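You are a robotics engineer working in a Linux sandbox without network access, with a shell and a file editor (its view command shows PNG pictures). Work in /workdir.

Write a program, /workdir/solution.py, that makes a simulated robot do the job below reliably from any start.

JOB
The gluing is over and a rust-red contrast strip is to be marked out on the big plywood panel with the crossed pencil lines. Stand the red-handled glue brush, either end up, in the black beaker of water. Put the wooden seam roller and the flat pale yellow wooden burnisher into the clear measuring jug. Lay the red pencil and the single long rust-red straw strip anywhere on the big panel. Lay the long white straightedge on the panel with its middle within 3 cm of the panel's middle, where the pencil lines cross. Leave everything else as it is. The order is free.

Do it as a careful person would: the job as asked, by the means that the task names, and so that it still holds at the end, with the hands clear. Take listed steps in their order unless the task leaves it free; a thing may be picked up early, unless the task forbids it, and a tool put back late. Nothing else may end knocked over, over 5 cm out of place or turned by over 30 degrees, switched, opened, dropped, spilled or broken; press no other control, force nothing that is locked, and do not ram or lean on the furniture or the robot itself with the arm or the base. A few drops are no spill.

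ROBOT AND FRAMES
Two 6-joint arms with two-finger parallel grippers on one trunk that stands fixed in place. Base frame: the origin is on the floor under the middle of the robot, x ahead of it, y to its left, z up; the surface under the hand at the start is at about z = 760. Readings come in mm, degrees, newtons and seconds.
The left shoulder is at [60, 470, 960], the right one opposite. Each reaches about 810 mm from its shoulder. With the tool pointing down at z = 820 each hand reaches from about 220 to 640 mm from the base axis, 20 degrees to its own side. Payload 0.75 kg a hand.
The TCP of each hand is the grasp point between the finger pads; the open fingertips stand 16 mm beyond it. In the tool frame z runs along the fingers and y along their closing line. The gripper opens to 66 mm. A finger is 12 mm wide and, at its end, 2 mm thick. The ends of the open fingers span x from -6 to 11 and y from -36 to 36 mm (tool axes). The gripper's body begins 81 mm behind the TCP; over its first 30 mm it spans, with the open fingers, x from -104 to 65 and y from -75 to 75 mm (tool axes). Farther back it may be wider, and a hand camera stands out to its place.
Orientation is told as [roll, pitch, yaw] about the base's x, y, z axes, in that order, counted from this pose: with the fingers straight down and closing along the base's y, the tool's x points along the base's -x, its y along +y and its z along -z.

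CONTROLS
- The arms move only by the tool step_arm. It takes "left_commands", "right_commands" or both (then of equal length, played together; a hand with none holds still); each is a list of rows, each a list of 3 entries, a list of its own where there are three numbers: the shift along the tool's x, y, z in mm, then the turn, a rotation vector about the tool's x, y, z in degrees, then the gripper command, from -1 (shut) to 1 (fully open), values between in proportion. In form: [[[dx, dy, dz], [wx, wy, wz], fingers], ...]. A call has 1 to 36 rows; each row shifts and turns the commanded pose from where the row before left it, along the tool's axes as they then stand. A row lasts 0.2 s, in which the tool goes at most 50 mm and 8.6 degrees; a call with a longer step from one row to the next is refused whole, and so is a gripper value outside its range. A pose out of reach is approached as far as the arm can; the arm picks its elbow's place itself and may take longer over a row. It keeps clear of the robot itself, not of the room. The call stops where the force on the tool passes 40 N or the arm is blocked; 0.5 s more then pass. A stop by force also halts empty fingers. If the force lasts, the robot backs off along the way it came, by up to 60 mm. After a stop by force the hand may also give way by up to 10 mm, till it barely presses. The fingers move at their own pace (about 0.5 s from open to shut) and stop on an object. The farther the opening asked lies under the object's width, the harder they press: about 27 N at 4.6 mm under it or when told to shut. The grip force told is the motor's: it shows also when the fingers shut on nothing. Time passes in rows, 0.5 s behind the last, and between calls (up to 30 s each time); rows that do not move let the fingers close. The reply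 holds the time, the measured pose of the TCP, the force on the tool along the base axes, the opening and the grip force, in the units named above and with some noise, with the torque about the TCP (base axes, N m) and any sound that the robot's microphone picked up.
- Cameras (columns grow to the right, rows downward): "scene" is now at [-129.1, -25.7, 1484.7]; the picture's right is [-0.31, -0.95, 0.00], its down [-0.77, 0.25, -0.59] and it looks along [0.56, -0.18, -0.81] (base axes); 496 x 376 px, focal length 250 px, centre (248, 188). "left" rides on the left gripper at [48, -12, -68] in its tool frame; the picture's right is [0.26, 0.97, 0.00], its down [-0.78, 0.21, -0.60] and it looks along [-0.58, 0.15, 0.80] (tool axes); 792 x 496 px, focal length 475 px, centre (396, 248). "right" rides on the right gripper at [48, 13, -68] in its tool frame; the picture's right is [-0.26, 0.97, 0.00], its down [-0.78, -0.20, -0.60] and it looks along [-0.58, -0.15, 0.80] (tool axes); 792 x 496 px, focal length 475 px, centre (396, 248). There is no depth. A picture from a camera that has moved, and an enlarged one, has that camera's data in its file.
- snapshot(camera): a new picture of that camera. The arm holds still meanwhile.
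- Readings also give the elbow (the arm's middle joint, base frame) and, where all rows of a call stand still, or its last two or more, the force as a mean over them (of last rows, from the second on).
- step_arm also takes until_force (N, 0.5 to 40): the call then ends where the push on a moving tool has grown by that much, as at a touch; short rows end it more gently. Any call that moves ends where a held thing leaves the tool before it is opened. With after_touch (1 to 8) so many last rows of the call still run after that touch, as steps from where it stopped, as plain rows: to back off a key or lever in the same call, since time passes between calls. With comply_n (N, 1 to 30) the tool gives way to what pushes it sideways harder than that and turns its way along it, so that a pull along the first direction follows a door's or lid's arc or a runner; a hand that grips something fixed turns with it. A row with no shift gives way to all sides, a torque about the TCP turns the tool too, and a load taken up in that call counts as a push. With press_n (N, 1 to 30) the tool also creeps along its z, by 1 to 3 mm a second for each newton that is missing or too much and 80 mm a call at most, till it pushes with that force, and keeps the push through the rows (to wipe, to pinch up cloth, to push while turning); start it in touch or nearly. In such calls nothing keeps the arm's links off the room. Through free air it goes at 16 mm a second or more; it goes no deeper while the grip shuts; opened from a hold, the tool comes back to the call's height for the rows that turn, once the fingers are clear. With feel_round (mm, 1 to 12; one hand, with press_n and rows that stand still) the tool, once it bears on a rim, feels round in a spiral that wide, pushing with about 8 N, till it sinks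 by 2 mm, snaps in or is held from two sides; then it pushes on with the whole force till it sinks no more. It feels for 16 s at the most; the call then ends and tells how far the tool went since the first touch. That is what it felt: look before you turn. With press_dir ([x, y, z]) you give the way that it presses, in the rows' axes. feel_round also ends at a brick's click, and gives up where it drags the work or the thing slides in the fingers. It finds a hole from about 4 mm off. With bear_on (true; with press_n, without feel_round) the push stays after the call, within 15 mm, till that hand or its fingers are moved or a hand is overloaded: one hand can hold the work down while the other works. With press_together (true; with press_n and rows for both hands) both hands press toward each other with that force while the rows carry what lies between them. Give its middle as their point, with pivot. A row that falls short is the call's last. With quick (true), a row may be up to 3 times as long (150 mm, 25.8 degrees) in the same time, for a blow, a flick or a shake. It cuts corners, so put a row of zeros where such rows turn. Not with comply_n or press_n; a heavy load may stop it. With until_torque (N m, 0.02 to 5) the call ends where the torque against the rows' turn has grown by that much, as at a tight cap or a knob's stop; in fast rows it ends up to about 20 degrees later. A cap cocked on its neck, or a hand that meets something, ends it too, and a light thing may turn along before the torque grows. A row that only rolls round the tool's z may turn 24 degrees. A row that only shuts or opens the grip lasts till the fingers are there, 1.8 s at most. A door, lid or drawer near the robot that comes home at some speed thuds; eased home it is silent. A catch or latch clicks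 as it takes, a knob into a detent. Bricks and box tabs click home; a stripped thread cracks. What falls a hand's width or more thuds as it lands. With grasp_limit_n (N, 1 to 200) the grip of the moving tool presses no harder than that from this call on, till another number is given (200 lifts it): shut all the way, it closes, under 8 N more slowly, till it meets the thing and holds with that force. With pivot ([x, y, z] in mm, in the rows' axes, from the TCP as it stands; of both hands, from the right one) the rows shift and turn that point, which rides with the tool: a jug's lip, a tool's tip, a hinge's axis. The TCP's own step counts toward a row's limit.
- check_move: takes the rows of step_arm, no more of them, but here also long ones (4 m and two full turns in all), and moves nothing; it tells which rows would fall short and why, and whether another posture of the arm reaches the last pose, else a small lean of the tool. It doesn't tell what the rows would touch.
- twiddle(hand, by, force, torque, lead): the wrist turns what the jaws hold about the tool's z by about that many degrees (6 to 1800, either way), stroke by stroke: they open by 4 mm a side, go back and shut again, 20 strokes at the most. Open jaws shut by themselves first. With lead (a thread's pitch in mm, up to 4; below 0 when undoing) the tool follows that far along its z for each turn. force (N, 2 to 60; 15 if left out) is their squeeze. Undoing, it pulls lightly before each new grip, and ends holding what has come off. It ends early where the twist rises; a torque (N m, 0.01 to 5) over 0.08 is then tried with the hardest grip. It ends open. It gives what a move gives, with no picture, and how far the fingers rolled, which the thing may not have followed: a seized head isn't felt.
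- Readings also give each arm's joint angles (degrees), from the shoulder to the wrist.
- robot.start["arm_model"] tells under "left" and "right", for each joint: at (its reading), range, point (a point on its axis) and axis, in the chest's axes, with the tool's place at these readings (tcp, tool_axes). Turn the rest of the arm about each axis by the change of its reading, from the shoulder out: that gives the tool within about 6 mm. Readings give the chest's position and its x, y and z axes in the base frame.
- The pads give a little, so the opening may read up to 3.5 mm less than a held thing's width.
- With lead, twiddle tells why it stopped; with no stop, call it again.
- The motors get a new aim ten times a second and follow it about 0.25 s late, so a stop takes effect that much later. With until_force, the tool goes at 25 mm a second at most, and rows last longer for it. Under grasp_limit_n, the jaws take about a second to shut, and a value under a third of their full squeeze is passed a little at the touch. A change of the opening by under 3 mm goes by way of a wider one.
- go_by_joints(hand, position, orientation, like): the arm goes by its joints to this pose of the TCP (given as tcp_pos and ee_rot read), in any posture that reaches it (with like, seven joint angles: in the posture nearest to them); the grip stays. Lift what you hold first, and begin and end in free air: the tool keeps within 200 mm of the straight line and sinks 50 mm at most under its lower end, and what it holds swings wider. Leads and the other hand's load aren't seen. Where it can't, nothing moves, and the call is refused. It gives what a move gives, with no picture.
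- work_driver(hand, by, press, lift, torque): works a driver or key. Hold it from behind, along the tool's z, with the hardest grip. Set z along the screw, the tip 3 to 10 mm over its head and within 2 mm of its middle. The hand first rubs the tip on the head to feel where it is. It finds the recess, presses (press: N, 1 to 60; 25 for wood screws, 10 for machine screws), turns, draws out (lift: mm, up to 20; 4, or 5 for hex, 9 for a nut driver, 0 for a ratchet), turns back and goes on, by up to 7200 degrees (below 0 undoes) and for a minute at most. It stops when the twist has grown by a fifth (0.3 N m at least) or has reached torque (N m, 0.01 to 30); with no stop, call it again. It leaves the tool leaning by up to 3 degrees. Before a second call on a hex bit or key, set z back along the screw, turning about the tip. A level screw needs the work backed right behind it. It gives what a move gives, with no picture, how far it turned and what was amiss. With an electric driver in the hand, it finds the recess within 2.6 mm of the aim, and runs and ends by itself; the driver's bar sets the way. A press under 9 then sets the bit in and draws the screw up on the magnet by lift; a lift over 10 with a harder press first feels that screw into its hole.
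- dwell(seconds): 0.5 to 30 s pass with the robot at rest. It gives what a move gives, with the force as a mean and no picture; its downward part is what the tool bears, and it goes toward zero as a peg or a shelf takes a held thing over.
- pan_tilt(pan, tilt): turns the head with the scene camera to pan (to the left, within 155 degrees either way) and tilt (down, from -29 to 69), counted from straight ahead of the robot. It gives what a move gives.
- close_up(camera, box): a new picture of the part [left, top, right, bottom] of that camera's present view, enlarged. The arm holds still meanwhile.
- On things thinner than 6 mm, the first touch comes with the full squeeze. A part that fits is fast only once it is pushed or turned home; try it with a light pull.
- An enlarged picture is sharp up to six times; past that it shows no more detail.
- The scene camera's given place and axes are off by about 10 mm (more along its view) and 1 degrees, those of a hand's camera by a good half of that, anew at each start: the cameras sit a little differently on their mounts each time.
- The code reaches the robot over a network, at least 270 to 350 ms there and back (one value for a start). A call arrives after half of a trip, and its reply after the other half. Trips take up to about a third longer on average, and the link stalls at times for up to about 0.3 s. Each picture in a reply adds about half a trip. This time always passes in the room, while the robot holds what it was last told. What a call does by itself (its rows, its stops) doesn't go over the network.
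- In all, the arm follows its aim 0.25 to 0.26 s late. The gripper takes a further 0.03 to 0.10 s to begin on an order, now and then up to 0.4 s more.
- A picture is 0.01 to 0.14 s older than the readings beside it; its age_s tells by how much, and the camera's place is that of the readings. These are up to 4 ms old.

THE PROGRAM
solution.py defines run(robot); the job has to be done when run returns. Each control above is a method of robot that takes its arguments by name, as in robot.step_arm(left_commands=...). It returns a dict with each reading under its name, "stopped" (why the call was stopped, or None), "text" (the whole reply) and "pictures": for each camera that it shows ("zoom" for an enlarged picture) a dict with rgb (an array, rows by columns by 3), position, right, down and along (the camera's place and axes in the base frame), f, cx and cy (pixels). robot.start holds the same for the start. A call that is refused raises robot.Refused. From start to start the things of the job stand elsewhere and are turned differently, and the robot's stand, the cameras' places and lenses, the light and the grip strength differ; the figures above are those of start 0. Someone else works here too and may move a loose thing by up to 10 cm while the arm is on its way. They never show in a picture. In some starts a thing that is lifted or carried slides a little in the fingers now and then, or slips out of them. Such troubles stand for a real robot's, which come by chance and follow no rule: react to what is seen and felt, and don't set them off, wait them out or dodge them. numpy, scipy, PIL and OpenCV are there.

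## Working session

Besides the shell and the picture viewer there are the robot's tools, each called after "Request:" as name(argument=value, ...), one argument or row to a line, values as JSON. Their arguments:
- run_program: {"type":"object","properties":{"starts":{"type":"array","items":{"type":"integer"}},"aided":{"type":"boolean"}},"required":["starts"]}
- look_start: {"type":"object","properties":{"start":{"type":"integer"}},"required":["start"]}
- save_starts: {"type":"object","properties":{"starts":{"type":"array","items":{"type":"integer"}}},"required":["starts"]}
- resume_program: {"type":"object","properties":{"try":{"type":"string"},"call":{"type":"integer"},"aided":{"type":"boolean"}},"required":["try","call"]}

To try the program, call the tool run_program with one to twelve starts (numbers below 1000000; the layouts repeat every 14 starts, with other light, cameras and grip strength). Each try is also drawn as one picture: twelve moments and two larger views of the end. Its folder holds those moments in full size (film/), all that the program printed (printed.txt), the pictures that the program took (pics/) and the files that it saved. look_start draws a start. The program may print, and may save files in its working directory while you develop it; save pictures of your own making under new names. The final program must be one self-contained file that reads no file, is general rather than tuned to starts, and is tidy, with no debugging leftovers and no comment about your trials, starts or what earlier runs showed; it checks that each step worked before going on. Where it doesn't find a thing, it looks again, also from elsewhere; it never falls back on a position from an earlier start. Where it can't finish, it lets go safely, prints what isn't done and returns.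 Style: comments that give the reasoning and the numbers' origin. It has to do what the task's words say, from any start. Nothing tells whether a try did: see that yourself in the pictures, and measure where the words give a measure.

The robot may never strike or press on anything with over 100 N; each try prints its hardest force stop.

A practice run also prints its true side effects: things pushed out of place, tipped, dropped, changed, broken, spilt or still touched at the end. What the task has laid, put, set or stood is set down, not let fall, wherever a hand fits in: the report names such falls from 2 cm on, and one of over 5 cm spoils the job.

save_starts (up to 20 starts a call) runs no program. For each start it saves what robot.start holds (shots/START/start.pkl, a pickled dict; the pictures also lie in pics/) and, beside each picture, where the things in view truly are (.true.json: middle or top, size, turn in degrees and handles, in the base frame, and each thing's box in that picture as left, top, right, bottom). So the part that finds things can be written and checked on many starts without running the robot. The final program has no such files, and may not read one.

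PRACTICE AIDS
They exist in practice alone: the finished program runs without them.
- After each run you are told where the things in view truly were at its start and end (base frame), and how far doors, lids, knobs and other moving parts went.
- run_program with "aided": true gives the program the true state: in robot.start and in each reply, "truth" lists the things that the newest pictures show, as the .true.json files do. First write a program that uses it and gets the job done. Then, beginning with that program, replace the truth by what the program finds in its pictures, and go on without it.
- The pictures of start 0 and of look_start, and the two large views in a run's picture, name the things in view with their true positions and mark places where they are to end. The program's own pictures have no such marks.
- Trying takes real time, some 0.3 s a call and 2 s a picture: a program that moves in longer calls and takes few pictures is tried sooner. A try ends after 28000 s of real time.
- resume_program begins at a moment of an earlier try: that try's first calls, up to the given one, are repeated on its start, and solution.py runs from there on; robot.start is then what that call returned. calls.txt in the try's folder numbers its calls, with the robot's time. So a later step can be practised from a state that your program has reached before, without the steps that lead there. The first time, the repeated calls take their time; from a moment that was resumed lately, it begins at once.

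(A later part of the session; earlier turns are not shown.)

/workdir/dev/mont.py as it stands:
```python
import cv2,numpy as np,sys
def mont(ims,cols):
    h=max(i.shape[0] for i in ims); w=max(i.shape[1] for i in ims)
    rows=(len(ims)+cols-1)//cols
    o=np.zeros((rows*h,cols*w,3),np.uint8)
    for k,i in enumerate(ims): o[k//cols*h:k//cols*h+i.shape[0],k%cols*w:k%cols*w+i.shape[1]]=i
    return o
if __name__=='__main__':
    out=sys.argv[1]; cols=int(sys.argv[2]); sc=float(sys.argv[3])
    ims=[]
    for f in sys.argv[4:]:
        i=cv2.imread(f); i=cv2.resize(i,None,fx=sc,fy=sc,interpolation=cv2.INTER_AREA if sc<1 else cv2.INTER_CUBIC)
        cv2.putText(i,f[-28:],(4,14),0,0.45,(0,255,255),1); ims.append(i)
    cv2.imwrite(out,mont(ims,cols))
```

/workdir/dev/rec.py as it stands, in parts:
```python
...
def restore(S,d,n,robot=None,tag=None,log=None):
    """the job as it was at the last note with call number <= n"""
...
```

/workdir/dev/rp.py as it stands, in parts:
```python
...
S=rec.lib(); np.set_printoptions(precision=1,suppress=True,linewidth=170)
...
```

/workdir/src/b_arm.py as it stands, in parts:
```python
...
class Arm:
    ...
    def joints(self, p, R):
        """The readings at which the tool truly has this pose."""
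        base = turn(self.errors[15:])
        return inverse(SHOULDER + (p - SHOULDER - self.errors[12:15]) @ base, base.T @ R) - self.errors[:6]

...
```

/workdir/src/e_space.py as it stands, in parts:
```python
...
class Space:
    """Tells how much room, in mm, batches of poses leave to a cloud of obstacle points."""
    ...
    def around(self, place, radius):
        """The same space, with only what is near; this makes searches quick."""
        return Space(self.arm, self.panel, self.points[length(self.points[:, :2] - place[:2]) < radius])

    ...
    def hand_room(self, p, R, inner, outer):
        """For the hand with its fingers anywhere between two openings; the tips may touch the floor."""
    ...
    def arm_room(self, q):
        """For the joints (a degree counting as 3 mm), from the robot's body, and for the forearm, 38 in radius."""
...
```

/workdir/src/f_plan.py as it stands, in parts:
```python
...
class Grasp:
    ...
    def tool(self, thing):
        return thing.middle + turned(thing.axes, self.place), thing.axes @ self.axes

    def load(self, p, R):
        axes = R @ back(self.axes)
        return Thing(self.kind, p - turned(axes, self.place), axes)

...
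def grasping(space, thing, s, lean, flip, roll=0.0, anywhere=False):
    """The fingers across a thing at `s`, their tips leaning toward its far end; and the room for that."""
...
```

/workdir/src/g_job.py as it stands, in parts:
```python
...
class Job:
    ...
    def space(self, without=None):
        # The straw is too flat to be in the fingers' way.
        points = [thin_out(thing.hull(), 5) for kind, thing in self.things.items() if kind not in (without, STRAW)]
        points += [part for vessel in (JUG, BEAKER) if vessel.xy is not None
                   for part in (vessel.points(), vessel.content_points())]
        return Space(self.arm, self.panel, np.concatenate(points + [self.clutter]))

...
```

```bash
cd /workdir; sed -n 1,70p runs/020_start81/notes.txt | cut -c1-200; sed -n 155,190p runs/020_start81/notes.txt | cut -c1-200; cat dev/rec.py dev/rp.py dev/p4.py
```

```text
40 things [[brush 0.89] [pencil 0.88] [straight 0.87] [straw 0.83] [roller 0.74] [burnishe 0.70]]
40 vessel jug [395 100] 0.50
40 vessel beaker [389 -378] 0.36
40 straw 1 [[486 -539 760] 177 -203]
40 direct roller -5.0 [-2.6 17.5 0.19 -0.25 11.0 -71 80 -5.5 -33 0.39]
40 ideal 10.0 [-61 25 1.0 0.58 8.2 48 24 -6.2 12.7 2.7] turning 10.0
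40 plan roller 9.0 [-7.9 -13.5 -1.0 0.00 -121 -109 -51]
43 hover [1.3 3.0 1.7]
44 seen roller 0.71 -1.2 0.48 -0.95
45 miss 14 [-0.61 -2.0 1.4]
46 miss 6 [0.06 -2.5 -2.6]
47 miss 0 [1.7 0.98 0.69]
48 grip 23 23
51 held [3.3 -0.15 -0.28 0.63] [0.26 0.22]
51 slid 3.6 23
53 hover [1.5 -1.2 -2.1]
55 held [2.5 -0.19 -0.13 0.85] [0.30 0.29]
55 slid 3.0 23
56 miss 20 [1.1 -0.06 0.22]
57 miss 8 [-0.41 1.7 2.0]
58 miss 0 [1.1 -0.29 0.21]
67 things [[brush 0.89] [pencil 0.89] [straight 0.87] [straw 0.82] [burnishe 0.79] [roller 0.61]]
67 vessel jug [395 100] 0.50
67 vessel beaker [389 -378] 0.37
67 straw 1 [[486 -539 760] 177 -203]
67 direct roller 4.0 [-61 16.9 -0.33 0.76 24 9.7 28 -20.0 13.1 3.9]
67 ideal 10.0 [-61 25 1.0 0.57 8.2 48 24 -6.3 12.2 2.7] turning 5.0
67 plan roller 5.0 [13.0 40 -0.13 0.00 47 -9.1 -92]
67 direct burnishe 4.1 [-62 6.4 -0.10 1.0 26 37 0.76 -17.2 1.5 3.7]
67 ideal 10.2 [-62 19.5 -0.34 0.00 9.4 124 -44 8.2 -26 12.6] turning 13.9
67 plan burnishe 9.2 [-0.03 7.4 -0.89 0.00 -50 31 -65]
70 hover [2.0 -0.63 2.3]
71 seen burnishe 0.45 1.5 0.43 -0.36
72 miss 14 [-1.3 0.16 -2.4]
73 miss 6 [-3.1 -1.0 -2.6]
74 miss 0 [-0.34 0.50 0.32]
75 grip 23 24
78 held [-3.9 -0.39 0.37 -0.54] [0.20 0.15]
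78 slid 4.0 23
80 hover [1.7 0.52 1.0]
82 held [-1.6 -1.3 0.03 -0.68] [0.24 0.20]
82 slid 2.7 23
83 miss 20 [-0.40 -2.1 0.63]
84 miss 8 [-0.16 0.06 -2.4]
85 miss 0 [-0.56 0.06 0.15]
94 things [[brush 0.89] [pencil 0.89] [burnishe 0.88] [straight 0.87] [straw 0.82] [roller 0.61]]
94 vessel jug [395 100] 0.50
94 vessel beaker [389 -378] 0.36
94 straw 1 [[486 -539 760] 177 -203]
94 direct roller 4.9 [-61 28 -1.0 0.41 6.0 122 -46 15.8 -18.5 3.9]
94 ideal 10.0 [-61 25 1.0 0.57 8.2 48 24 -6.2 12.3 2.7] turning 3.9
94 plan roller 4.9 [-61 28 -1.0 0.41 6.0 122 -46 15.8 -18.5 3.9]
94 direct burnishe 8.6 [-61 17.1 -0.24 0.45 18.1 57 -7.1 -15.6 -8.6 3.0]
94 plan burnishe 8.6 [-61 17.1 -0.24 0.45 18.1 57 -7.1 -15.6 -8.6 3.0]
97 hover [2.9 0.69 3.9]
98 seen burnishe 0.00 -0.00 -0.00 0.00
98 SETBACK the burnisher is not where it was seen
106 things [[burnishe 0.90] [brush 0.89] [pencil 0.89] [straight 0.87] [straw 0.82] [roller 0.61]]
106 vessel jug [395 100] 0.50
106 vessel beaker [389 -378] 0.36
106 straw 1 [[486 -539 760] 177 -203]
106 direct roller 5.1 [-61 32 1.0 0.60 10.6 -25 64 2.6 16.8 1.3]
106 ideal 10.0 [-61 25 1.0 0.57 8.2 48 24 -6.3 12.2 2.7] turning 4.5
106 plan roller 5.1 [-61 32 1.0 0.60 10.6 -25 64 2.6 16.8 1.3]
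106 direct burnishe 10.0 [-61 24 -1.0 0.41 6.0 -7.4 51 4.1 31 8.6]
106 plan burnishe 10.0 [-61 24 -1.0 0.41 6.0 -7.4 51 4.1 31 8.6]
109 hover [0.50 1.3 3.4]
110 seen burnishe 0.69 -2.6 0.41 -0.33
111 miss 14 [0.10 -0.21 -0.35]
112 miss 6 [-1.8 0.56 -1.9]
224 hover [0.35 -1.1 0.33]
225 seen roller 0.61 -5.0 0.35 0.03
226 miss 14 [-0.04 1.7 -0.60]
227 miss 6 [2.0 0.23 0.03]
228 miss 0 [-0.85 -0.05 -0.22]
229 grip 21 22
232 held [0.56 0.66 -0.48 0.05] [0.29 0.27]
232 slid 1.0 21
234 hover [-0.39 -0.71 -1.1]
235 vessel jug [0.30 0.22] 0.37
237 held [0.55 -1.3 -0.23 -5.8] [0.25 0.18]
237 slid 12.6 21
237 SETBACK the seam roller slid in the fingers
240 held [0.07 -0.04 -0.01 -0.15] [0.24 0.24]
240 slid 0.33 21
240 replan 3.2 [-15.5 0.06 -0.78 0.34 6.9 -14.8 29 22 13.0 0.00]
243 hover [-0.23 0.99 -15.2]
244 vessel jug [0.25 0.22] 0.36
246 held [-0.07 -0.07 -0.01 0.02] [0.13 0.13]
246 slid 0.14 21
247 miss 116 [-1.4 -0.22 15.2]
247 SETBACK something is in the way
250 held [-0.12 -0.09 0.00 0.04] [0.13 0.13]
250 slid 0.23 21
250 replan 3.2 [-15.5 0.06 -0.78 0.34 6.9 -14.8 29 22 13.0 0.00]
253 hover [-0.61 0.12 -7.4]
254 vessel jug [0.28 0.20] 0.36
256 held [-0.01 -0.00 -0.00 0.00] [0.13 0.13]
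256 slid 0.01 21
257 miss 116 [-0.96 -0.67 5.6]
258 miss 62 [1.7 0.28 0.04]
259 miss 12 [0.88 0.41 -0.13]
260 miss 0 [1.3 0.59 2.7]
269 standing roller 0.33 [35 6.0 847]
275 things [[straight 0.87] [straw 0.81] [pencil 0.78]]
275 vessel jug [398 94] 0.37
import pickle,cv2,numpy as np,glob,os
def pack(r):
    r=dict(r)
    if r.get('pictures'): r['pictures']={k:dict(p,rgb=cv2.imencode('.png',p['rgb'])[1]) for k,p in r['pictures'].items()}
    return r
def unpack(r):
    r=dict(r)
    if r.get('pictures'): r['pictures']={k:dict(p,rgb=cv2.imdecode(p['rgb'],1)) for k,p in r['pictures'].items()}
    return r
class Rec:
    def __init__(s,robot):
        s.r=robot; s.start=robot.start; s.Refused=robot.Refused; s.f=open('rec.pkl','wb'); s.n=0; pickle.dump(('start',{},pack(robot.start)),s.f)
    def __getattr__(s,name):
        def call(**k):
            r=getattr(s.r,name)(**k); s.n+=1; s.last=r; pickle.dump((name,k,pack(r)),s.f); s.f.flush(); return r
        return call
def load(d):
    out=[]; f=open(d+'/rec.pkl','rb')
    while True:
        try: out.append(pickle.load(f))
        except EOFError: return out
class End(BaseException): pass
class Replay:
    class Refused(Exception): pass
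    def __init__(s,d): s.log=load(d); s.start=unpack(s.log[0][2]); s.n=0
    def __getattr__(s,name):
        def call(**k):
            s.n+=1
            if s.n>=len(s.log): raise End('end of record')
            if s.log[s.n][0]!=name: raise End(f'diverged at {s.n}: {name} vs {s.log[s.n][0]}')
            s.last=unpack(s.log[s.n][2]); return s.last
        return call
def source(): return ''.join(open(f).read() for f in sorted(glob.glob('/workdir/src/*.py')))
def lib():
    import types,sys; m=sys.modules['sol']=types.ModuleType('sol'); open('/tmp/sol_%d.py'%os.getpid(),'w').write(source()); exec(compile(source(),'/tmp/sol_%d.py'%os.getpid(),'exec'),m.__dict__); return m
def fmt(a):
    if hasattr(a,'name'): return a.name.split()[-1][:8]
    if isinstance(a,(np.ndarray,list,tuple)): return '['+' '.join(fmt(v) for v in a)+']'
    if isinstance(a,(float,np.floating)): return ('%.2f' if abs(a)<1 else '%.1f' if abs(a)<20 else '%.0f')%a
    return str(a)
def devrun(robot):
    S=lib(); r=Rec(robot); f=open('notes.txt','w')
    def note(*a): f.write('%d '%r.n+' '.join(fmt(v) for v in a)+'\n'); f.flush()
    S.note=note; S.run(r)
class Hybrid:
    """replays the first n calls of a record, then goes live (and records the whole)"""
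    def __init__(s,robot,d,n):
        s.old=Replay(d); s.live=robot; s.upto=n; s.start=s.old.start; s.Refused=robot.Refused
    def __getattr__(s,name):
        return getattr(s.old if s.old.n<s.upto else s.live,name)
def snap(S,job):
    arm={k:v for k,v in job.arm.__dict__.items() if k!='robot'}
    rest={k:v for k,v in job.__dict__.items() if k not in('arm','scene','hand_views')}
    return dict(arm=arm,job=rest,scene=(job.scene.rise,job.scene.tilt),vessels=[(V.xy,V.spout,V.contents) for V in (S.JUG,S.BEAKER)])
def pickler(S,f):
    class P(pickle.Pickler):
        def persistent_id(s,o): return ('k',o.name) if isinstance(o,S.Kind) else ('v',o.name) if isinstance(o,S.Vessel) else None
    return P(f)
def unpickler(S,f):
    class U(pickle.Unpickler):
        def persistent_load(s,i): return next(o for o in S.KINDS+[S.JUG,S.BEAKER] if o.name==i[1])
    return U(f)
def hook(S,r,where='.'):
    f=open(where+'/notes.txt','w'); g=open(where+'/state.pkl','wb'); box={}
    def note(*a):
        f.write('%d '%r.n+' '.join(fmt(v) for v in a)+'\n'); f.flush()
        fr=sys._getframe(1)
        while fr and not isinstance(fr.f_locals.get('self',fr.f_locals.get('job')),S.Job): fr=fr.f_back
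        if fr and a[0] in('things','plan','replan','held','standing','SETBACK','seen','grip'):
            job=fr.f_locals.get('self',fr.f_locals.get('job'))
            if hasattr(job,'things'): pickler(S,g).dump((r.n,a[0],snap(S,job))); g.flush()
    S.note=note
import sys
def devrun(robot):
    S=lib(); r=Rec(robot); open('src.py','w').write(source()); hook(S,r); S.run(r)
def states(S,d):
    f=open(d+'/state.pkl','rb'); out=[]
    while True:
        try: out.append(unpickler(S,f).load())
        except EOFError: return out
def restore(S,d,n,robot=None,tag=None,log=None):
    """the job as it was at the last note with call number <= n"""
    log=log or load(d); st=[s for s in states(S,d) if s[0]<=n and (tag is None or s[1]==tag)][-1][2]
    job=S.Job.__new__(S.Job); job.__dict__.update(st['job']); job.arm=S.Arm.__new__(S.Arm); job.arm.__dict__.update(st['arm'],robot=robot)
    job.scene=S.Scene.__new__(S.Scene); job.scene.robot=robot; job.scene.rise,job.scene.tilt=st['scene']
    job.scene.whole=next(unpack(r)['pictures']['scene'] for nm,k,r in log if nm=='snapshot' and k['camera']=='scene')
    for V,s in zip((S.JUG,S.BEAKER),st['vessels']): V.xy,V.spout,V.contents=s
    job.hand_views=[]; arm=job.arm; job.tries=getattr(job,'tries',None) or job.picks
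    for nm,k,r in log[:36]:
        if nm=='snapshot' and k['camera']=='right':
            pic=unpack(r)['pictures']['right']; told=S.View(pic); R=told.axes@arm.mount[1].T
            job.hand_views.append(arm.view((pic,S.inverse(told.place-R@arm.mount[0],R),66.)))
    return job
"""replay a run with the current source up to the end of the record (or call n); returns job"""
import sys,os; sys.path.insert(0,'/workdir/dev')
import rec,numpy as np,cv2,pickle
from mont import mont
from vis import show
S=rec.lib(); np.set_printoptions(precision=1,suppress=True,linewidth=170)
def base(d):
    """job after calibration, cached"""
    f=d+'/job.pkl'; r=rec.Replay(d)
    if os.path.exists(f):
        job,n=pickle.load(open(f,'rb')); r.n=n
    else:
        job=S.Job(r); job.arm.robot=job.scene.robot=None; pickle.dump((job,r.n),open(f,'wb'))
    job.arm.robot=job.scene.robot=r
    return job,r
def shot(job,r,i):
    """hand view of call i"""
    pic=rec.unpack(r.log[i][2])['pictures']['right']; told=S.View(pic); arm=job.arm
    R=told.axes@arm.mount[1].T; q=S.inverse(told.place-R@arm.mount[0],R)
    op=next(r.log[j][2]['right_opening'] for j in range(i,-1,-1) if 'right_opening' in r.log[j][2])
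    v=arm.view((pic,q,op)); v.q=q; v.opening=op; return v
def zoom(job,r,i): return job.scene.view(rec.unpack(r.log[i][2])['pictures']['zoom'])
def draw(v,*sets):
    im=np.ascontiguousarray(v.rgb[...,::-1]); cols=[(0,255,0),(255,0,255),(255,255,0),(0,255,255)]
    for k,P in enumerate(sets):
        for u in v.pixel(np.reshape(P,(-1,3))).clip(-999,9999): cv2.circle(im,tuple(np.rint(u).astype(int)),2 if im.shape[1]>600 else 1,cols[k%4],-1)
    return im
def truth(r,i,name): return next((t for t in r.log[i][2].get('truth',[]) if name in t['name']),None)
"""offline: the whole job's plans in a layout"""
import sys,time; from cache import *
np.set_printoptions(precision=1,suppress=True,linewidth=170)
for n in map(int,sys.argv[1:]):
    c=get(n); job=S.Job.__new__(S.Job); job.arm=arm=c.arm; job.panel=c.panel; job.hand_views=c.hand; job.held=None; job.tries=dict.fromkeys(S.KINDS,0)
    job.things=S.find_things(c.views,c.panel); out=['%.2f'%min(t.score for t in job.things.values()),len(job.things)]
    for V in (S.JUG,S.BEAKER): V.xy=None; V.contents={}; job.locate(V,c.views)
    job.clutter=S.find_clutter(c.views,c.hand,c.panel,job.things.values(),(S.JUG,S.BEAKER)); t0=time.time()
    S.STRAW.bend_to(0*S.STRAW.spine)
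    for it in range(12):
        pl=job.choose()
        if pl is None: break
        k=pl.thing.kind; job.tries[k]+=1; e=[arm.joints(*pl.grasp.tool(t))[2] for t in (pl.thing,pl.goal)]
        out.append('%s%s %.1f(%d,%d)'%(rec.fmt(k)[:5],'>' if pl.vessel else '',pl.room,*e)+(' g%d'%pl.x[-1] if pl.vessel else ''))
        if pl.vessel:
            del job.things[k]; g=pl.goal
            if k is S.ROLLER: g=S.standing(k,pl.vessel,*map(np.float64,(np.sign(pl.x[3]),36,pl.x[5],0,-33,0,0)))
            pl.vessel.contents[k]=g
        else: job.things[k]=pl.goal
    print(n%14,*out,'LEFT',[k.name for k in S.KINDS if not job.is_done(k)],'%.0fs'%(time.time()-t0),flush=True)
```

View /workdir/runs/020_start81/film.png

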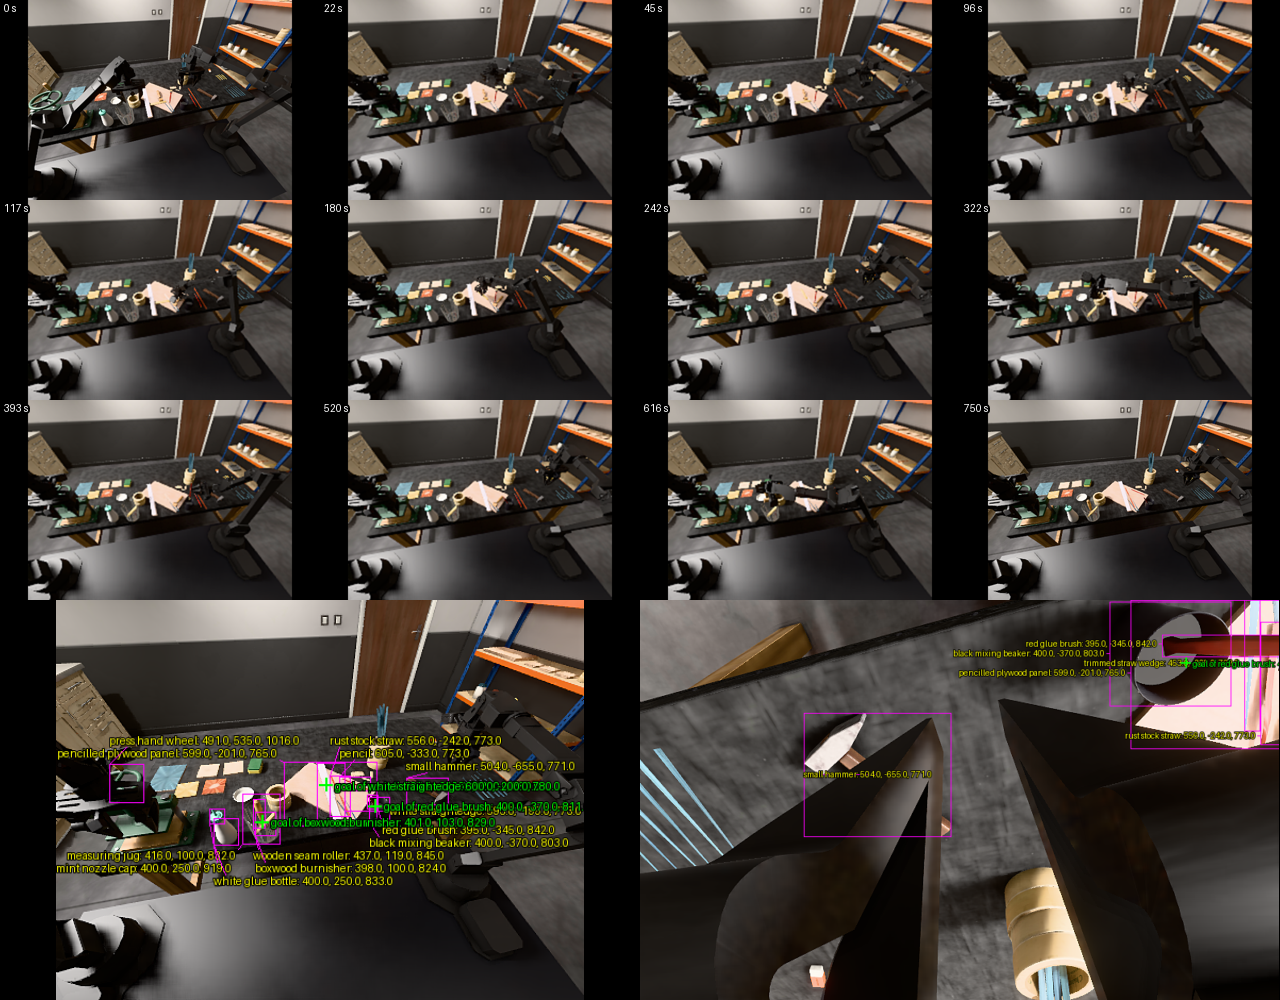

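```bash
cd /workdir/dev; cat pics.py calls.py; cat ../src/b_arm.py
```

```text
"""python pics.py run cols scale call..."""
import sys; sys.path.insert(0,'/workdir/dev')
import rec,cv2,numpy as np
from mont import mont
L=rec.load(sys.argv[1]); sc=float(sys.argv[3]); ims=[]
for i in map(int,sys.argv[4:]):
    p=list(rec.unpack(L[i][2])['pictures'].values())[0]; im=np.ascontiguousarray(p['rgb'][...,::-1]); k=sc*496/im.shape[0]
    im=cv2.resize(im,None,fx=k,fy=k,interpolation=cv2.INTER_AREA if k<1 else cv2.INTER_CUBIC); cv2.putText(im,str(i),(4,16),0,.6,(0,255,255),1); ims.append(im)
cv2.imwrite('/workdir/view/a.png',mont(ims,int(sys.argv[2])))
import sys; sys.path.insert(0,'/workdir/dev')
import rec
L=rec.load(sys.argv[1])
for i in map(int,sys.argv[2:]):
    n,k,r=L[i]; print('---',i,n,{a:(len(b) if a.endswith('commands') else b) for a,b in k.items()}); print('\n'.join(l for l in r['text'].split('\n') if not l.startswith(('left','chest','head','truth','right_elbow','right_joint')))[:700])

# ---------------------------------------------------------------- the right arm

# Links, from robot.start["arm_model"]: upper arm 300 long with a 60 offset, forearm 300, hand 200.
SHOULDER = np.array([60.0, -470.0, 960.0])
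UPPER_ARM = np.array([60.0, 0.0, 300.0])
FOREARM, HAND = 300.0, 200.0
WRIST_TO_TOOL = np.array([[0.0, 0, 1], [0, 1, 0], [-1, 0, 0]])
# The joints' ranges less a margin; the elbow and the wrist are also kept from straightening,
# where the joints would have to race to follow a Cartesian row.
LOWEST = np.array([-60, -60, 27, -150, 14, -166.0])
HIGHEST = np.array([120, 64, 165, 150, 120, 166.0])
# Friction makes each joint rest behind its command by about LAG, and its weight makes it sag.
# At the shoulder both grow with the reach, by the second row for each 300 mm. From the readings.
LAG = np.array([[0.15, 0.55, 0.35, 0.22, 0.22, 0.2], [0, 0.5, 0, 0, 0, 0]])
SAG = np.array([[0.0, 0.1, 0.5, 0.0, 0.0, 0.0], [0, 1.1, 0, 0, 0, 0]])
# With the elbow bent less than this, friction alone can read as 40 N along the arm.
STRETCHED = 55.0
FULL_OPENING = 66.0
TIP = 16.0                     # the fingertips stand this far beyond the TCP
PARKED = (np.array([300.0, -530, 1080]), pointing(0))     # clear of the scene camera's view
# The hand as boxes (lowest and highest corner, tool axes), measured in the pictures and within
# the given bounds: the fingers' rail, the hand camera, the second camera's housing, the wrist.
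HAND_BOXES = np.array([[(-32, -75, -115), (32, 75, -81)], [(25, 0, -110), (70, 30, -66)],
                       [(-104, -25, -160), (-30, 25, -97)], [(-33, -33, -235), (33, 33, -115)]], float)
HAND_CORNERS = np.array([low + (high - low) * (i, j, k / 2) for low, high in HAND_BOXES for i, j, k in np.ndindex(2, 2, 3)])


def finger_corners(opening, slack):
    """The two fingers as wedges, as far up as the hand camera sees them."""
    return [np.array([(2.5 + x * (half + slack), side * (opening / 2 + y), z)
                      for z, half, thick in ((TIP + slack, 6, 3), (-40, 24, 34))
                      for x in (-1, 1) for y in (-slack, thick + slack)]) for side in (-1, 1)]


def fingertips(opening):
    """Corners of the fingers' ends, which are 12 wide and stand 2.5 off the tool's axis."""
    return np.stack([xyz(x, side * (opening / 2 + 1.5), TIP) for x in (-3.5, 8.5) for side in (-1, 1)], -2)


def forward(q):
    """TCP, tool axes, elbow and wrist for six joint angles."""
    q = np.moveaxis(q, -1, 0)
    upper = rot('z', q[0]) @ rot('y', q[1])
    elbow = SHOULDER + upper @ UPPER_ARM
    fore = upper @ rot('y', q[2] - 90)
    wrist = elbow + FOREARM * fore[..., 0]
    hand = fore @ rot('x', q[3]) @ rot('y', q[4]) @ rot('x', q[5])
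    return wrist + HAND * hand[..., 0], hand @ WRIST_TO_TOOL, elbow, wrist


def inverse(p, R):
    """Joint angles with the elbow up and the wrist bent down."""
    w = p - HAND * R[..., 2] - SHOULDER
    upper = length(UPPER_ARM)
    d = np.clip(length(w), 50, upper + FOREARM - 0.01)
    offset = np.degrees(np.arctan2(UPPER_ARM[0], UPPER_ARM[2]))
    at_shoulder = np.degrees(np.arccos((upper ** 2 + d * d - FOREARM ** 2) / (2 * upper * d)))
    at_elbow = np.degrees(np.arccos((upper ** 2 + FOREARM ** 2 - d * d) / (2 * upper * FOREARM)))
    q = [bearing(w), np.degrees(np.arccos(w[..., 2] / length(w))) - at_shoulder - offset, 180 - at_elbow + offset]
    M = back(rot('z', q[0]) @ rot('y', q[1] + q[2] - 90)) @ R @ WRIST_TO_TOOL.T
    wrist = [np.arctan2(M[..., 1, 0], -M[..., 2, 0]), np.arccos(M[..., 0, 0].clip(-1, 1)),
             np.arctan2(M[..., 0, 1], M[..., 0, 2])]
    q[2] = q[2] - 0.2 * np.maximum(length(w) - d, 0)      # the farther out of reach, the farther past its limit
    return np.stack(q + list(np.degrees(wrist)), -1)


def leeway(q):
    """Degrees to the nearest joint limit; below 0 if one is passed."""
    return np.minimum(q - LOWEST, HIGHEST - q).min(-1)


def told_pose(reply, hand):
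    R = Rotation.from_euler('xyz', reply[hand + '_ee_rot'], degrees=True).as_matrix() @ TOOL_DOWN
    return np.array(reply[hand + '_tcp_pos'], float), R


def rows_between(start, end, fingers, mm=45.0, deg=8.0):
    """step_arm rows along the straight line from one pose to another."""
    (p, R), (p_end, R_end) = start, end
    w = turn_of(R.T @ R_end)
    n = int(max(1, np.ceil(length(p_end - p) / mm), np.ceil(length(w) / deg)))
    return [[((R @ turn(w * i / n)).T @ (p_end - p) / n).tolist(), (w / n).tolist(), fingers]
            for i in range(n)]


class Arm:
    """The right arm: where it truly is, and moves that make up for its friction."""

    # The error model: six joint offsets, shift and turn of the hand camera on its mount, shift
    # and turn of the arm's base in the map. These are the sizes expected of them.
    SPREAD = np.r_[[3.0] * 6, [6.0] * 3, [0.7] * 3, [15.0] * 3, [0.4, 0.4, 1.0]]

    def __init__(self, robot):
        self.robot = robot
        self.errors = np.zeros(18)
        self.fingers = 1.0
        self.caution = 0.0             # extra distance to keep from the robot's own body
        self.read(robot.start)
        p, R = told_pose(robot.start, 'right')
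        camera = View(robot.start['pictures']['right'])
        self.mount = (R.T @ (camera.place - p), R.T @ camera.axes)
        self.resume()

    def read(self, reply):
        self.q = inverse(*told_pose(reply, 'right'))
        self.opening = reply['right_opening']
        self.push = reply.get('right_mean force', reply['right_ft_force'])[2]      # upward, friction included
        self.posture = list(reply['right_joint angles'])

    def resume(self):
        """At the start and after a stop the command is only known to stand near the arm."""
        self.command, self.command_known = self.q.copy(), False
        self.sense = np.zeros(6)       # which way each joint last moved
        self.trim = np.zeros(6)        # what LAG and SAG miss in the present posture

    def true_pose(self, q, errors=None):
        e = self.errors if errors is None else errors
        p, R = forward(q + e[:6])[:2]
        base = turn(e[15:])
        return SHOULDER + e[12:15] + (p - SHOULDER) @ base.T, base @ R

    def joints(self, p, R):
        """The readings at which the tool truly has this pose."""
        base = turn(self.errors[15:])
        return inverse(SHOULDER + (p - SHOULDER - self.errors[12:15]) @ base, base.T @ R) - self.errors[:6]

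    @property
    def pose(self):
        return self.true_pose(self.q)

    def camera_pose(self, q, errors=None):
        e = self.errors if errors is None else errors
        p, R = self.true_pose(q, e)
        return p + R @ (self.mount[0] + e[6:9]), R @ turn(e[9:12]) @ self.mount[1]

    def view(self, shot, masked=True):
        """A shot of the hand camera, placed by the error model, with the fingers masked out."""
        picture, q, opening = shot
        view = View(picture, *self.camera_pose(q))
        slack = 2 if self.errors.any() else 9       # the mount's error, until it is known
        for corners in finger_corners(opening, slack) if masked else ():
            view.hide(spread_out(*self.true_pose(q), corners))
        return view

    def hide_from(self, view):
        """Masks the hand and the forearm out of a view of the scene camera."""
        for corners in list(HAND_CORNERS.reshape(4, -1, 3)) + finger_corners(self.opening, 1):
            view.hide(spread_out(*self.pose, corners))
        joints = np.array(forward(self.q + self.errors[:6])[2:]) + self.errors[12:15]
        view.hide(joints[:, None] + 45 * np.r_[np.eye(3), -np.eye(3)])
        return view

    def shoot(self):
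        """A hand picture, with the joint angles that go with the camera place told in it."""
        picture = self.robot.snapshot(camera='right')['pictures']['right']
        told = View(picture)
        R = told.axes @ self.mount[1].T
        return picture, inverse(told.place - R @ self.mount[0], R), self.opening

    def play(self, rows, **options):
        for first in range(0, len(rows), 36):
            reply = self.robot.step_arm(right_commands=rows[first:first + 36], **options)
            self.read(reply)
            if reply['stopped']:
                self.resume()
                raise Stop(reply['stopped'].split('(the readings')[0])
            if 'right hand out of reach' in reply['text']:
                self.resume()
                self.caution += 10
                raise Setback('the arm could not get there')

    def rows_through(self, path):
        """Rows through these joint angles, each command led by the joint's lag."""
        rows, last = [], self.q
        for q in path:
            # A joint takes up its lag the other way over 0.3 degrees, so that noise does not.
            self.sense = np.clip(self.sense + (q - last) / 0.3, -1, 1)
            tcp, _, elbow, wrist = forward(q)
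            reach = [1, (0.45 * elbow + 0.35 * wrist + 0.2 * tcp - SHOULDER)[:2] @ unit(q[0]) / 300]
            command = q + (reach @ LAG) * self.sense - reach @ SAG + self.trim
            rows += rows_between(forward(self.command)[:2], forward(command)[:2], self.fingers)
            self.command, last = command, q
        return rows + [[[0, 0, 0], [0, 0, 0], self.fingers]] * 2

    def follow(self, path):
        """Along these joint angles, and on again after a stop that friction explains."""
        for again in (True, True, True, False):
            try:
                return self.play(self.rows_through(path))
            except Stop as stop:
                note('stop', stop, self.q)
                if not (again and 'force' in str(stop) and self.q[2] < STRETCHED + 5):
                    raise
                path = path[np.argmin(length(np.array(path) - self.q)):]

    def swing_path(self, start, end, mm=32.0):
        """Joint-linear steps short enough for one row each."""
        (p, R), (p_end, R_end) = forward(start)[:2], forward(end)[:2]
        n = int(max(1, np.ceil(np.abs(end - start).max() / 6.5), np.ceil(length(p_end - p) / mm),
                    np.ceil(length(turn_of(R.T @ R_end)) / 7)))
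        return [start + (end - start) * i / n for i in range(1, n + 1)]

    def line_path(self, start, end, mm):
        (p, R), (p_end, R_end) = start, end
        w = turn_of(R.T @ R_end)
        n = int(max(1, np.ceil(length(p_end - p) / mm), np.ceil(length(w) / 4)))
        return [self.joints(p + (p_end - p) * i / n, R @ turn(w * i / n)) for i in range(1, n + 1)]

    def swing(self, *stations):
        """Briskly through free air, by way of these joint angles."""
        if not self.command_known:
            # Rows only add to the command, whereas this call sets it outright.
            p, R = forward(self.q)[:2]
            angles = Rotation.from_matrix(R @ TOOL_DOWN).as_euler('xyz', degrees=True)
            self.command, self.command_known = self.q.copy(), True
            with suppress(self.robot.Refused):
                self.read(self.robot.go_by_joints(hand='right', position=p.tolist(), orientation=angles.tolist(),
                                                  like=self.posture))
        self.trim = np.zeros(6)
        stations = (self.q,) + stations
        self.follow([q for a, b in zip(stations, stations[1:]) for q in self.swing_path(a, b)])

    def slide(self, p, R, mm=12.0, free=True):
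        """Slowly along a straight line; returns by how much the TCP misses its aim.

        Where nothing is touched (`free`), the miss is friction, and the next move makes up for it.
        """
        path = self.line_path(self.pose, (p, R), mm)
        self.follow(path)
        if free:
            self.trim = (self.trim + path[-1] - self.q).clip(-1.2, 1.2)
        return self.pose[0] - p

    def dwell(self):
        self.read(self.robot.dwell(seconds=0.5))

    def grip(self, opening, **options):
        self.fingers = float(np.clip(2 * opening / FULL_OPENING - 1, -1, 1))
        self.play([[[0, 0, 0], [0, 0, 0], self.fingers]] * 2, **options)


def withdraw_left_hand(robot):
    """The left hand has no part in the job; if it hangs over the work it goes back to its side."""
    p, R = told_pose(robot.start, 'left')
    if p[1] < 350:
        # Near its own base and high, where nothing on the bench reaches.
        rows = rows_between((p, R), (np.array([200.0, 300, 1130]), R), 1.0, mm=25)
        robot.step_arm(left_commands=rows)
```

```bash
cd /workdir/dev; cat > /tmp/a81.py <<'E'
import sys; sys.path.insert(0,'/workdir/dev')
from rp import *
d='/workdir/runs/020_start81'; log=rec.load(d)
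for n in (40,67,94,221):
    job=rec.restore(S,d,n,tag='plan',log=log); t=job.things[S.ROLLER]; print(n,t.middle,t.yaw,t.score)
for i in range(233,262):
    nm,k,r=log[i]
    if 'right_joint angles' in r: print(i,nm,len(k.get('right_commands',[])),np.array(r['right_joint angles']),np.array(r['right_tcp_pos']),np.array(r['right_ft_force']),r['stopped'])
print([(j['range']) for j in log[0][2]['arm_model']['right']['joints']] if 'joints' in log[0][2]['arm_model']['right'] else log[0][2]['arm_model']['right'])
E
python /tmp/a81.py
```

```text
40 [ 580.1 -210.5  782. ] 179.60086912905436 0.7409680307628602
67 [ 468.2 -316.1  782. ] 129.08672811230056 0.6120786783088406
94 [ 468.1 -315.9  782. ] 129.00100122949624 0.6052898883469953
221 [ 468.1 -316.   782. ] 128.96442159311638 0.6064433189349543
233 step_arm 25 [  68.6   38.9    0.    49.1  -53.5   50.5 -108.1] [ 418.   103.5 1079.1] [10.7 31.2  3.1] None
234 step_arm 3 [  68.6   38.9    0.    51.6  -55.1   48.9 -105.5] [ 417.2  104.5 1066. ] [ 5.  14.9  4. ] None
238 dwell 0 [  68.7   38.9    0.    51.7  -55.1   48.8 -105.5] [ 416.9  104.7 1065.3] [ 3.7 11.   2.3] None
241 step_arm 3 [  68.8   39.1    0.    50.1  -54.4   50.1 -107. ] [ 416.7  104.7 1071.5] [ -9.9 -27.2  -6.9] None
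242 step_arm 6 [  70.8   50.6    0.    28.9  -55.6   63.  -116.8] [ 420.   116.1 1077.1] [-11.  -32.1  -8. ] None
243 step_arm 3 [  70.9   51.4    0.    31.6  -56.6   61.7 -114.6] [ 420.   119.7 1052.3] [ 8.3 24.6  4.6] None
247 step_arm 5 [  70.9   48.5    0.    39.8  -60.2   57.3 -107.4] [ 418.2  119.6 1042.5] [10.5 32.9  3.4] None
248 dwell 0 [  70.9   48.5    0.    39.8  -60.3   57.3 -107.4] [ 418.1  119.6 1042.7] [10.9 31.4  2. ] None
251 step_arm 5 [  70.9   50.8    0.    30.   -56.5   62.3 -116.1] [ 419.4  118.5 1069.5] [-10.2 -30.8  -6.7] None
252 step_arm 3 [  70.9   51.2    0.    28.1  -55.3   63.5 -117.2] [ 418.7  117.3 1074.1] [ -7.6 -24.6  -7. ] None
253 step_arm 3 [  70.9   51.1    0.    30.9  -56.6   62.1 -114.9] [ 419.6  118.7 1060.1] [ 9.6 29.9  4.4] None
257 step_arm 5 [  70.8   48.6    0.    41.4  -60.7   56.5 -106.9] [ 418.6  119.4 1032.8] [10.9 35.   0.6] None
258 step_arm 7 [ 70.7  51.1   0.   48.1 -66.5  52.3 -97. ] [420.5 121.9 972.8] [1.2 6.6 4.1] None
259 step_arm 7 [ 70.7  54.2   0.   51.7 -70.9  49.4 -89.5] [419.2 122.9 921.4] [0.6 6.1 5.2] None
260 step_arm 3 [ 70.7  55.1   0.   51.8 -71.8  49.1 -89. ] [419.5 123.2 912.1] [0.6 2.7 5.6] None
261 step_arm 2 [ 70.7  55.3   0.   51.8 -71.7  49.1 -88.9] [419.  123.1 909.2] [-1.1 -4.   3.9] None
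{'at': [32.36, -8.66, 0.0, 93.58, -0.09, 95.65, 32.27], 'range': [[-175.0, 175.0], [-104.0, 70.0], [0.0, 0.0], [2.0, 178.0], [-175.0, 175.0], [-105.0, 126.0], [-175.0, 175.0]], 'point': [[60.0, -470.0, -48.0], [60.0, -470.0, 0.0], [60.0, -470.0, 0.0], [71.6, -462.7, 305.5], [239.9, -356.0, 323.2], [324.0, -302.7, 332.1], [323.2, -303.4, 227.4]], 'axis': [[0.0, 0.0, 1.0], [-0.5352, 0.8447, 0.0], [0.0, 0.0, 0.0], [-0.5352, 0.8447, 0.0], [0.8414, 0.5331, 0.0885], [-0.5351, 0.8448, -0.0015], [-0.0077, -0.0067, -0.9999]], 'slides': [False, False, False, False, False, False, False], 'tcp': [322.6, -304.1, 132.4], 'tool_axes': [[-1.0, -0.0005, 0.0069], [-0.0005, 1.0, -0.0067], [-0.0069, -0.0067, -1.0]]}
```

```bash
cd /workdir/dev; cat ../src/e_space.py; cat > /tmp/a81.py <<'E'
import sys; sys.path.insert(0,'/workdir/dev')
from rp import *
d='/workdir/runs/020_start81'; log=rec.load(d)
for n in (67,94):
    job=rec.restore(S,d,n,tag='plan',log=log); t=job.things[S.ROLLER]; sp=job.space(S.ROLLER); here=sp.around(t.middle,270)
    g,room=S.grasping(here,t,np.array([-61.]),np.array([25.]),np.array([1.]))
    p,R=g.tool(t); print(room,[here.hand_room(p+z*S.UP,R,g.width,g.opening) for z in(0,20)],[here.arm_room(job.arm.joints(p+z*S.UP,R)) for z in(0,45)],job.arm.joints(p,R))
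    print(S.grasping(here,t,np.array([-61.]),np.array([25.]),np.array([1.]),anywhere=True)[1])
    P=here.points; rr=np.array([S.Space(job.arm,job.panel,q[None]).hand_room(p,R,g.width,g.opening)[0] for q in P]); i=np.argsort(rr)[:5]; print(p,P[i],rr[i])
E
python /tmp/a81.py
```

```text
# ---------------------------------------------------------------- what is in the way

def foreground(view, panel):
    """Pixels that show neither the bare dark bench nor bare plywood."""
    r, g, b = blur(view.rgb, 0.8).transpose(2, 0, 1)
    top = np.maximum(r, b)
    inset = panel.inset(along_ray(view.place, view.ray(np.stack(np.indices(r.shape)[::-1], -1)), PANEL))
    bench = (inset < 8) & ((top < 45) | (top < 125) & (np.abs(r - b) < 0.25 * top + 8))
    plywood = (inset > -12) & (r - b > 0.05 * r) & (g - b < 0.135 * (r + 60)) & (r - g < 0.3 * r + 10)
    return ~(bench | plywood)


def find_clutter(views, hand_views, panel, things, vessels):
    """Points on everything else that stands or lies on the bench.

    Such things fill all the space that the pictures leave them: a place is free once any
    camera sees bare bench or plywood through it.
    """
    masks = []
    for view in views:
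        mask = foreground(view, panel).astype(np.uint8)
        for thing in things:
            for piece in thing.pieces():
                cv2.fillConvexPoly(mask, view.outline(piece), 0)
                cv2.polylines(mask, [view.outline(piece)], True, 0, 11)
        masks.append(mask)
    judges = list(zip(views, masks)) + [(view, foreground(view, panel).astype(np.uint8)) for view in hand_views]
    grid = Grid((BENCH_EDGE + 30, BENCH_LOW[1]), BENCH_HIGH, 3)
    floor = panel.floor(grid.xy)
    taken = grid.drape(views, floor, masks)[0][..., 0] > 0.5
    for vessel in vessels:
        taken &= length(grid.xy - vessel.xy) > vessel.radii[1] + 8
    taken = ndimage.binary_opening(taken, np.ones((2, 1))) | ndimage.binary_opening(taken, np.ones((1, 2)))
    solid = [taken]
    generous = [(view, grow(mask, 1)) for view, mask in judges]
    for height in np.arange(7, 260, 6):
        taken = taken.copy()
        points = at_height(grid.xy[taken], floor[taken] + height)
        stays = np.ones(len(points), bool)
        for view, mask in generous:
            pixels = view.pixel(points)
            seen = view.margin(pixels) > 2
            stays[seen] &= mask[tuple(np.rint(pixels[seen]).astype(int).T[::-1])]
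        taken[taken] = stays
        solid.append(taken)
    solid = np.array(solid)
    solid[0] &= grow(solid[1], 1) | (panel.inset(grid.xy) > 3)      # on the bench, mere glare has no height
    posts = []
    blobs, count = ndimage.label(grow(solid[7], 5))
    for blob in range(1, count + 1):
        cells = (blobs == blob) & solid[7]
        post = fit_post(grid.xy[cells].mean(0), judges) if cells.sum() > 60 else None
        if post is not None:
            xy, radius, top = post
            # What the hull has behind it, as the scene camera sees it, was only its shadow.
            away = unit(bearing(xy - views[0].place[:2]))
            behind = np.clip((grid.xy - xy) @ away, 0, top - TABLE + 10)
            solid &= length(grid.xy - xy - behind[..., None] * away) > radius + 15
            rings = [(z, radius) for z in np.arange(top, TABLE, -9)] + [(top, radius * k) for k in (0.2, 0.5, 0.8)]
            posts += [at_height(xy + r * unit(np.arange(0, 360, 9)), z) for z, r in rings]
    level, row, column = np.nonzero(solid & ~ndimage.binary_erosion(solid))
    return np.concatenate(posts + [thin_out(at_height(grid.xy[row, column], floor[row, column] + 1 + 6 * level), 7)])


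def fit_post(xy, judges):
    """Middle, radius and top of an upright round thing such as a stack of tape, if one fits the masks."""
    # Its contour: the far half of its top, its two sides, and the near half of its foot.
    angles = np.r_[np.linspace(-80, 80, 12), [-95] * 5, [95] * 5, np.linspace(110, 250, 8)]
    heights = np.r_[[1] * 12, np.tile(np.linspace(0.1, 0.9, 5), 2), [0] * 8]
    judges = [(view, blur(mask, 2)) for view, mask in judges if length(view.place[:2] - xy) > 110]

    def match(x):
        total, weight = 0.0, 20.0
        for view, mask in judges:
            out = unit(bearing(x[:, :2] - view.place[:2])[:, None] + angles)
            inner, outer = (view.pixel(at_height(x[:, None, :2] + (x[:, 2, None, None] + step) * out,
                                                 TABLE + heights * x[:, 3:])) for step in (-4, 4))
            seen = np.minimum(view.margin(inner), view.margin(outer)) > 2
            total += ((sample(mask, inner) - sample(mask, outer)) * seen).sum(1)
            weight += seen.sum(1)
        return total / weight

    x = search(match, np.r_[xy - 45, 25, 40], np.r_[xy + 25, 65, 180], count=1000, restarts=2)
    taller = np.array([np.r_[x[:3], height] for height in range(40, 200, 2)])
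    x = climb(match, taller[np.argmax(match(taller))], [2, 2, 1, 3], 5, 100)
    return (x[:2], x[2], TABLE + x[3]) if match(x[None])[0] > 0.4 else None


# The robot keeps its hand from its own stand's front edge (x, z) and from the arm's foot; found with check_move.
STAND_EDGE, FOOT_RADIUS = (152.0, 876.0), 122.0
FAR = 40.0                     # more room than this makes no difference


class Space:
    """Tells how much room, in mm, batches of poses leave to a cloud of obstacle points."""

    def __init__(self, arm, panel, points):
        self.arm, self.panel, self.points = arm, panel, points

    def around(self, place, radius):
        """The same space, with only what is near; this makes searches quick."""
        return Space(self.arm, self.panel, self.points[length(self.points[:, :2] - place[:2]) < radius])

    def seen_from(self, p, R):
        return back(R).astype(np.float32) @ (self.points.T - p[..., None]).astype(np.float32)

    def hand_room(self, p, R, inner, outer):
        """For the hand with its fingers anywhere between two openings; the tips may touch the floor."""
        x, y, z = np.moveaxis(self.seen_from(p, R), -2, 0)
        inner, outer = np.float32(inner)[..., None] / 2, np.float32(outer)[..., None] / 2
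        flare = np.clip((TIP - z) / 71, 0, 1)      # to 44 wide and 33 thick, 71 above the tip
        room = np.maximum.reduce([np.abs(x - 2.5 * (1 - flare)) - 6.5 - 15.5 * flare, inner - np.abs(y),
                                  np.abs(y) - outer - 3 - 30 * flare, z - TIP, -81 - z])
        for low, high in HAND_BOXES.tolist():
            room = np.minimum(room, np.maximum.reduce([np.abs(v - (a + b) / 2) - (b - a) / 2
                                                       for v, a, b in zip((x, y, z), low, high)]))
        corners = spread_out(p, R, HAND_CORNERS)
        return np.minimum(room.min(-1, initial=FAR), (corners[..., 2] - self.panel.floor(corners)).min(-1) - 4)

    def arm_room(self, q):
        """For the joints (a degree counting as 3 mm), from the robot's body, and for the forearm, 38 in radius."""
        corners = spread_out(*forward(q)[:2], HAND_CORNERS)
        body = np.minimum((corners[..., ::2] - STAND_EDGE).max(-1), length(corners[..., :2] - SHOULDER[:2]) - FOOT_RADIUS)
        # A stretched arm is stopped by its own friction now and then, so that is the last choice.
        bent = np.interp(q[..., 2], [LOWEST[2], STRETCHED - 9, STRETCHED, STRETCHED + 43], [3, 4.5, 10, FAR])
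        room = np.minimum.reduce([3 * leeway(q) + 6, bent, body.min(-1) - self.arm.caution])
        elbow, wrist = forward(q + self.arm.errors[:6])[2:]
        tall = self.points[self.points[:, 2] > TABLE + 70][::3] - self.arm.errors[12:15]
        for share in (0, 0.15, 0.3, 0.5):
            place = wrist + share * (elbow - wrist)
            room = np.minimum(room, length(tall - place[..., None, :]).min(-1, initial=99) - 42)
        return np.minimum(room, FAR)

    def thing_room(self, thing, flat=False):
        """For a thing; with `flat`, as seen from above."""
        s, across, up = np.moveaxis(self.seen_from(thing.middle, thing.axes), -2, 0)
        kind = thing.kind
        room = np.maximum(np.abs(s) - kind.half, np.abs(across - kind.spine_at(s)) - kind.half_width(s))
        return (room if flat else np.maximum(room, np.abs(up) - kind.thickness / 2)).min(-1, initial=FAR)

    def route(self, goal, grasp=None):
        """Joint stations from where the arm is to `goal`, as direct as leaves room."""
        arm = self.arm
        start = arm.q

        def room_at(q):
            p, R = arm.true_pose(q)
            room = np.minimum(self.hand_room(p, R, 0, arm.opening), self.arm_room(q) + 10)
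            lows = spread_out(p, R, fingertips(arm.opening))
            if grasp:
                load = grasp.load(p - grasp.kind.droop * UP, R)
                room, lows = np.minimum(room, self.thing_room(load)), np.concatenate([lows, load.hull()], -2)
            return np.minimum(room, lows[..., 2].min(-1) - PANEL)

        def raised(q, rise, draw):
            p, R = arm.true_pose(q)
            return arm.joints(p + rise * UP + draw * at_height(unit(bearing(SHOULDER - p)), 0), R)

        choices = [[]]
        for rise in (50, 100, 160, 230):
            for draw in (0, rise / 2):
                first, middle, last = (raised(q, rise, draw) for q in (start, (start + goal) / 2, goal))
                choices += [[middle], [first], [last], [first, last], [first, middle, last]]
        needed = min(25, room_at(np.array([start, goal])).min() - 3)
        best = (-np.inf, None)
        for vias in choices:
            stations = [start] + vias + [goal]
            path = np.array([q for a, b in zip(stations, stations[1:]) for q in arm.swing_path(a, b, 15)])
            room = room_at(path).min()
            if room >= needed:
                return stations[1:]
            best = max(best, (room, stations[1:]), key=lambda pair: pair[0])
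        if best[0] < 5:
            raise Setback('there is no free way for the arm')
        return best[1]
[4.7] [array([4.7]), array([22.9])] [array([24.1]), array([23.5])] [[ 6.4 46.2 75.3 17.6 72.8 45. ]]
[30.3]
[[ 512.3 -370.4  788. ]] [[ 490. -375.  770.]
 [ 487. -372.  770.]
 [ 484. -369.  770.]
 [ 481. -366.  770.]
 [ 478. -363.  770.]] [ 4.7  6.5  8.3 10.1 11.9]
[4.7] [array([4.7]), array([22.8])] [array([24.2]), array([23.6])] [[ 6.5 46.1 75.4 17.7 72.7 45.1]]
[30.3]
[[ 512.2 -370.4  788. ]] [[ 490. -375.  770.]
 [ 487. -372.  770.]
 [ 484. -369.  770.]
 [ 481. -366.  770.]
 [ 478. -363.  770.]] [ 4.7  6.5  8.2 10.  11.8]
```

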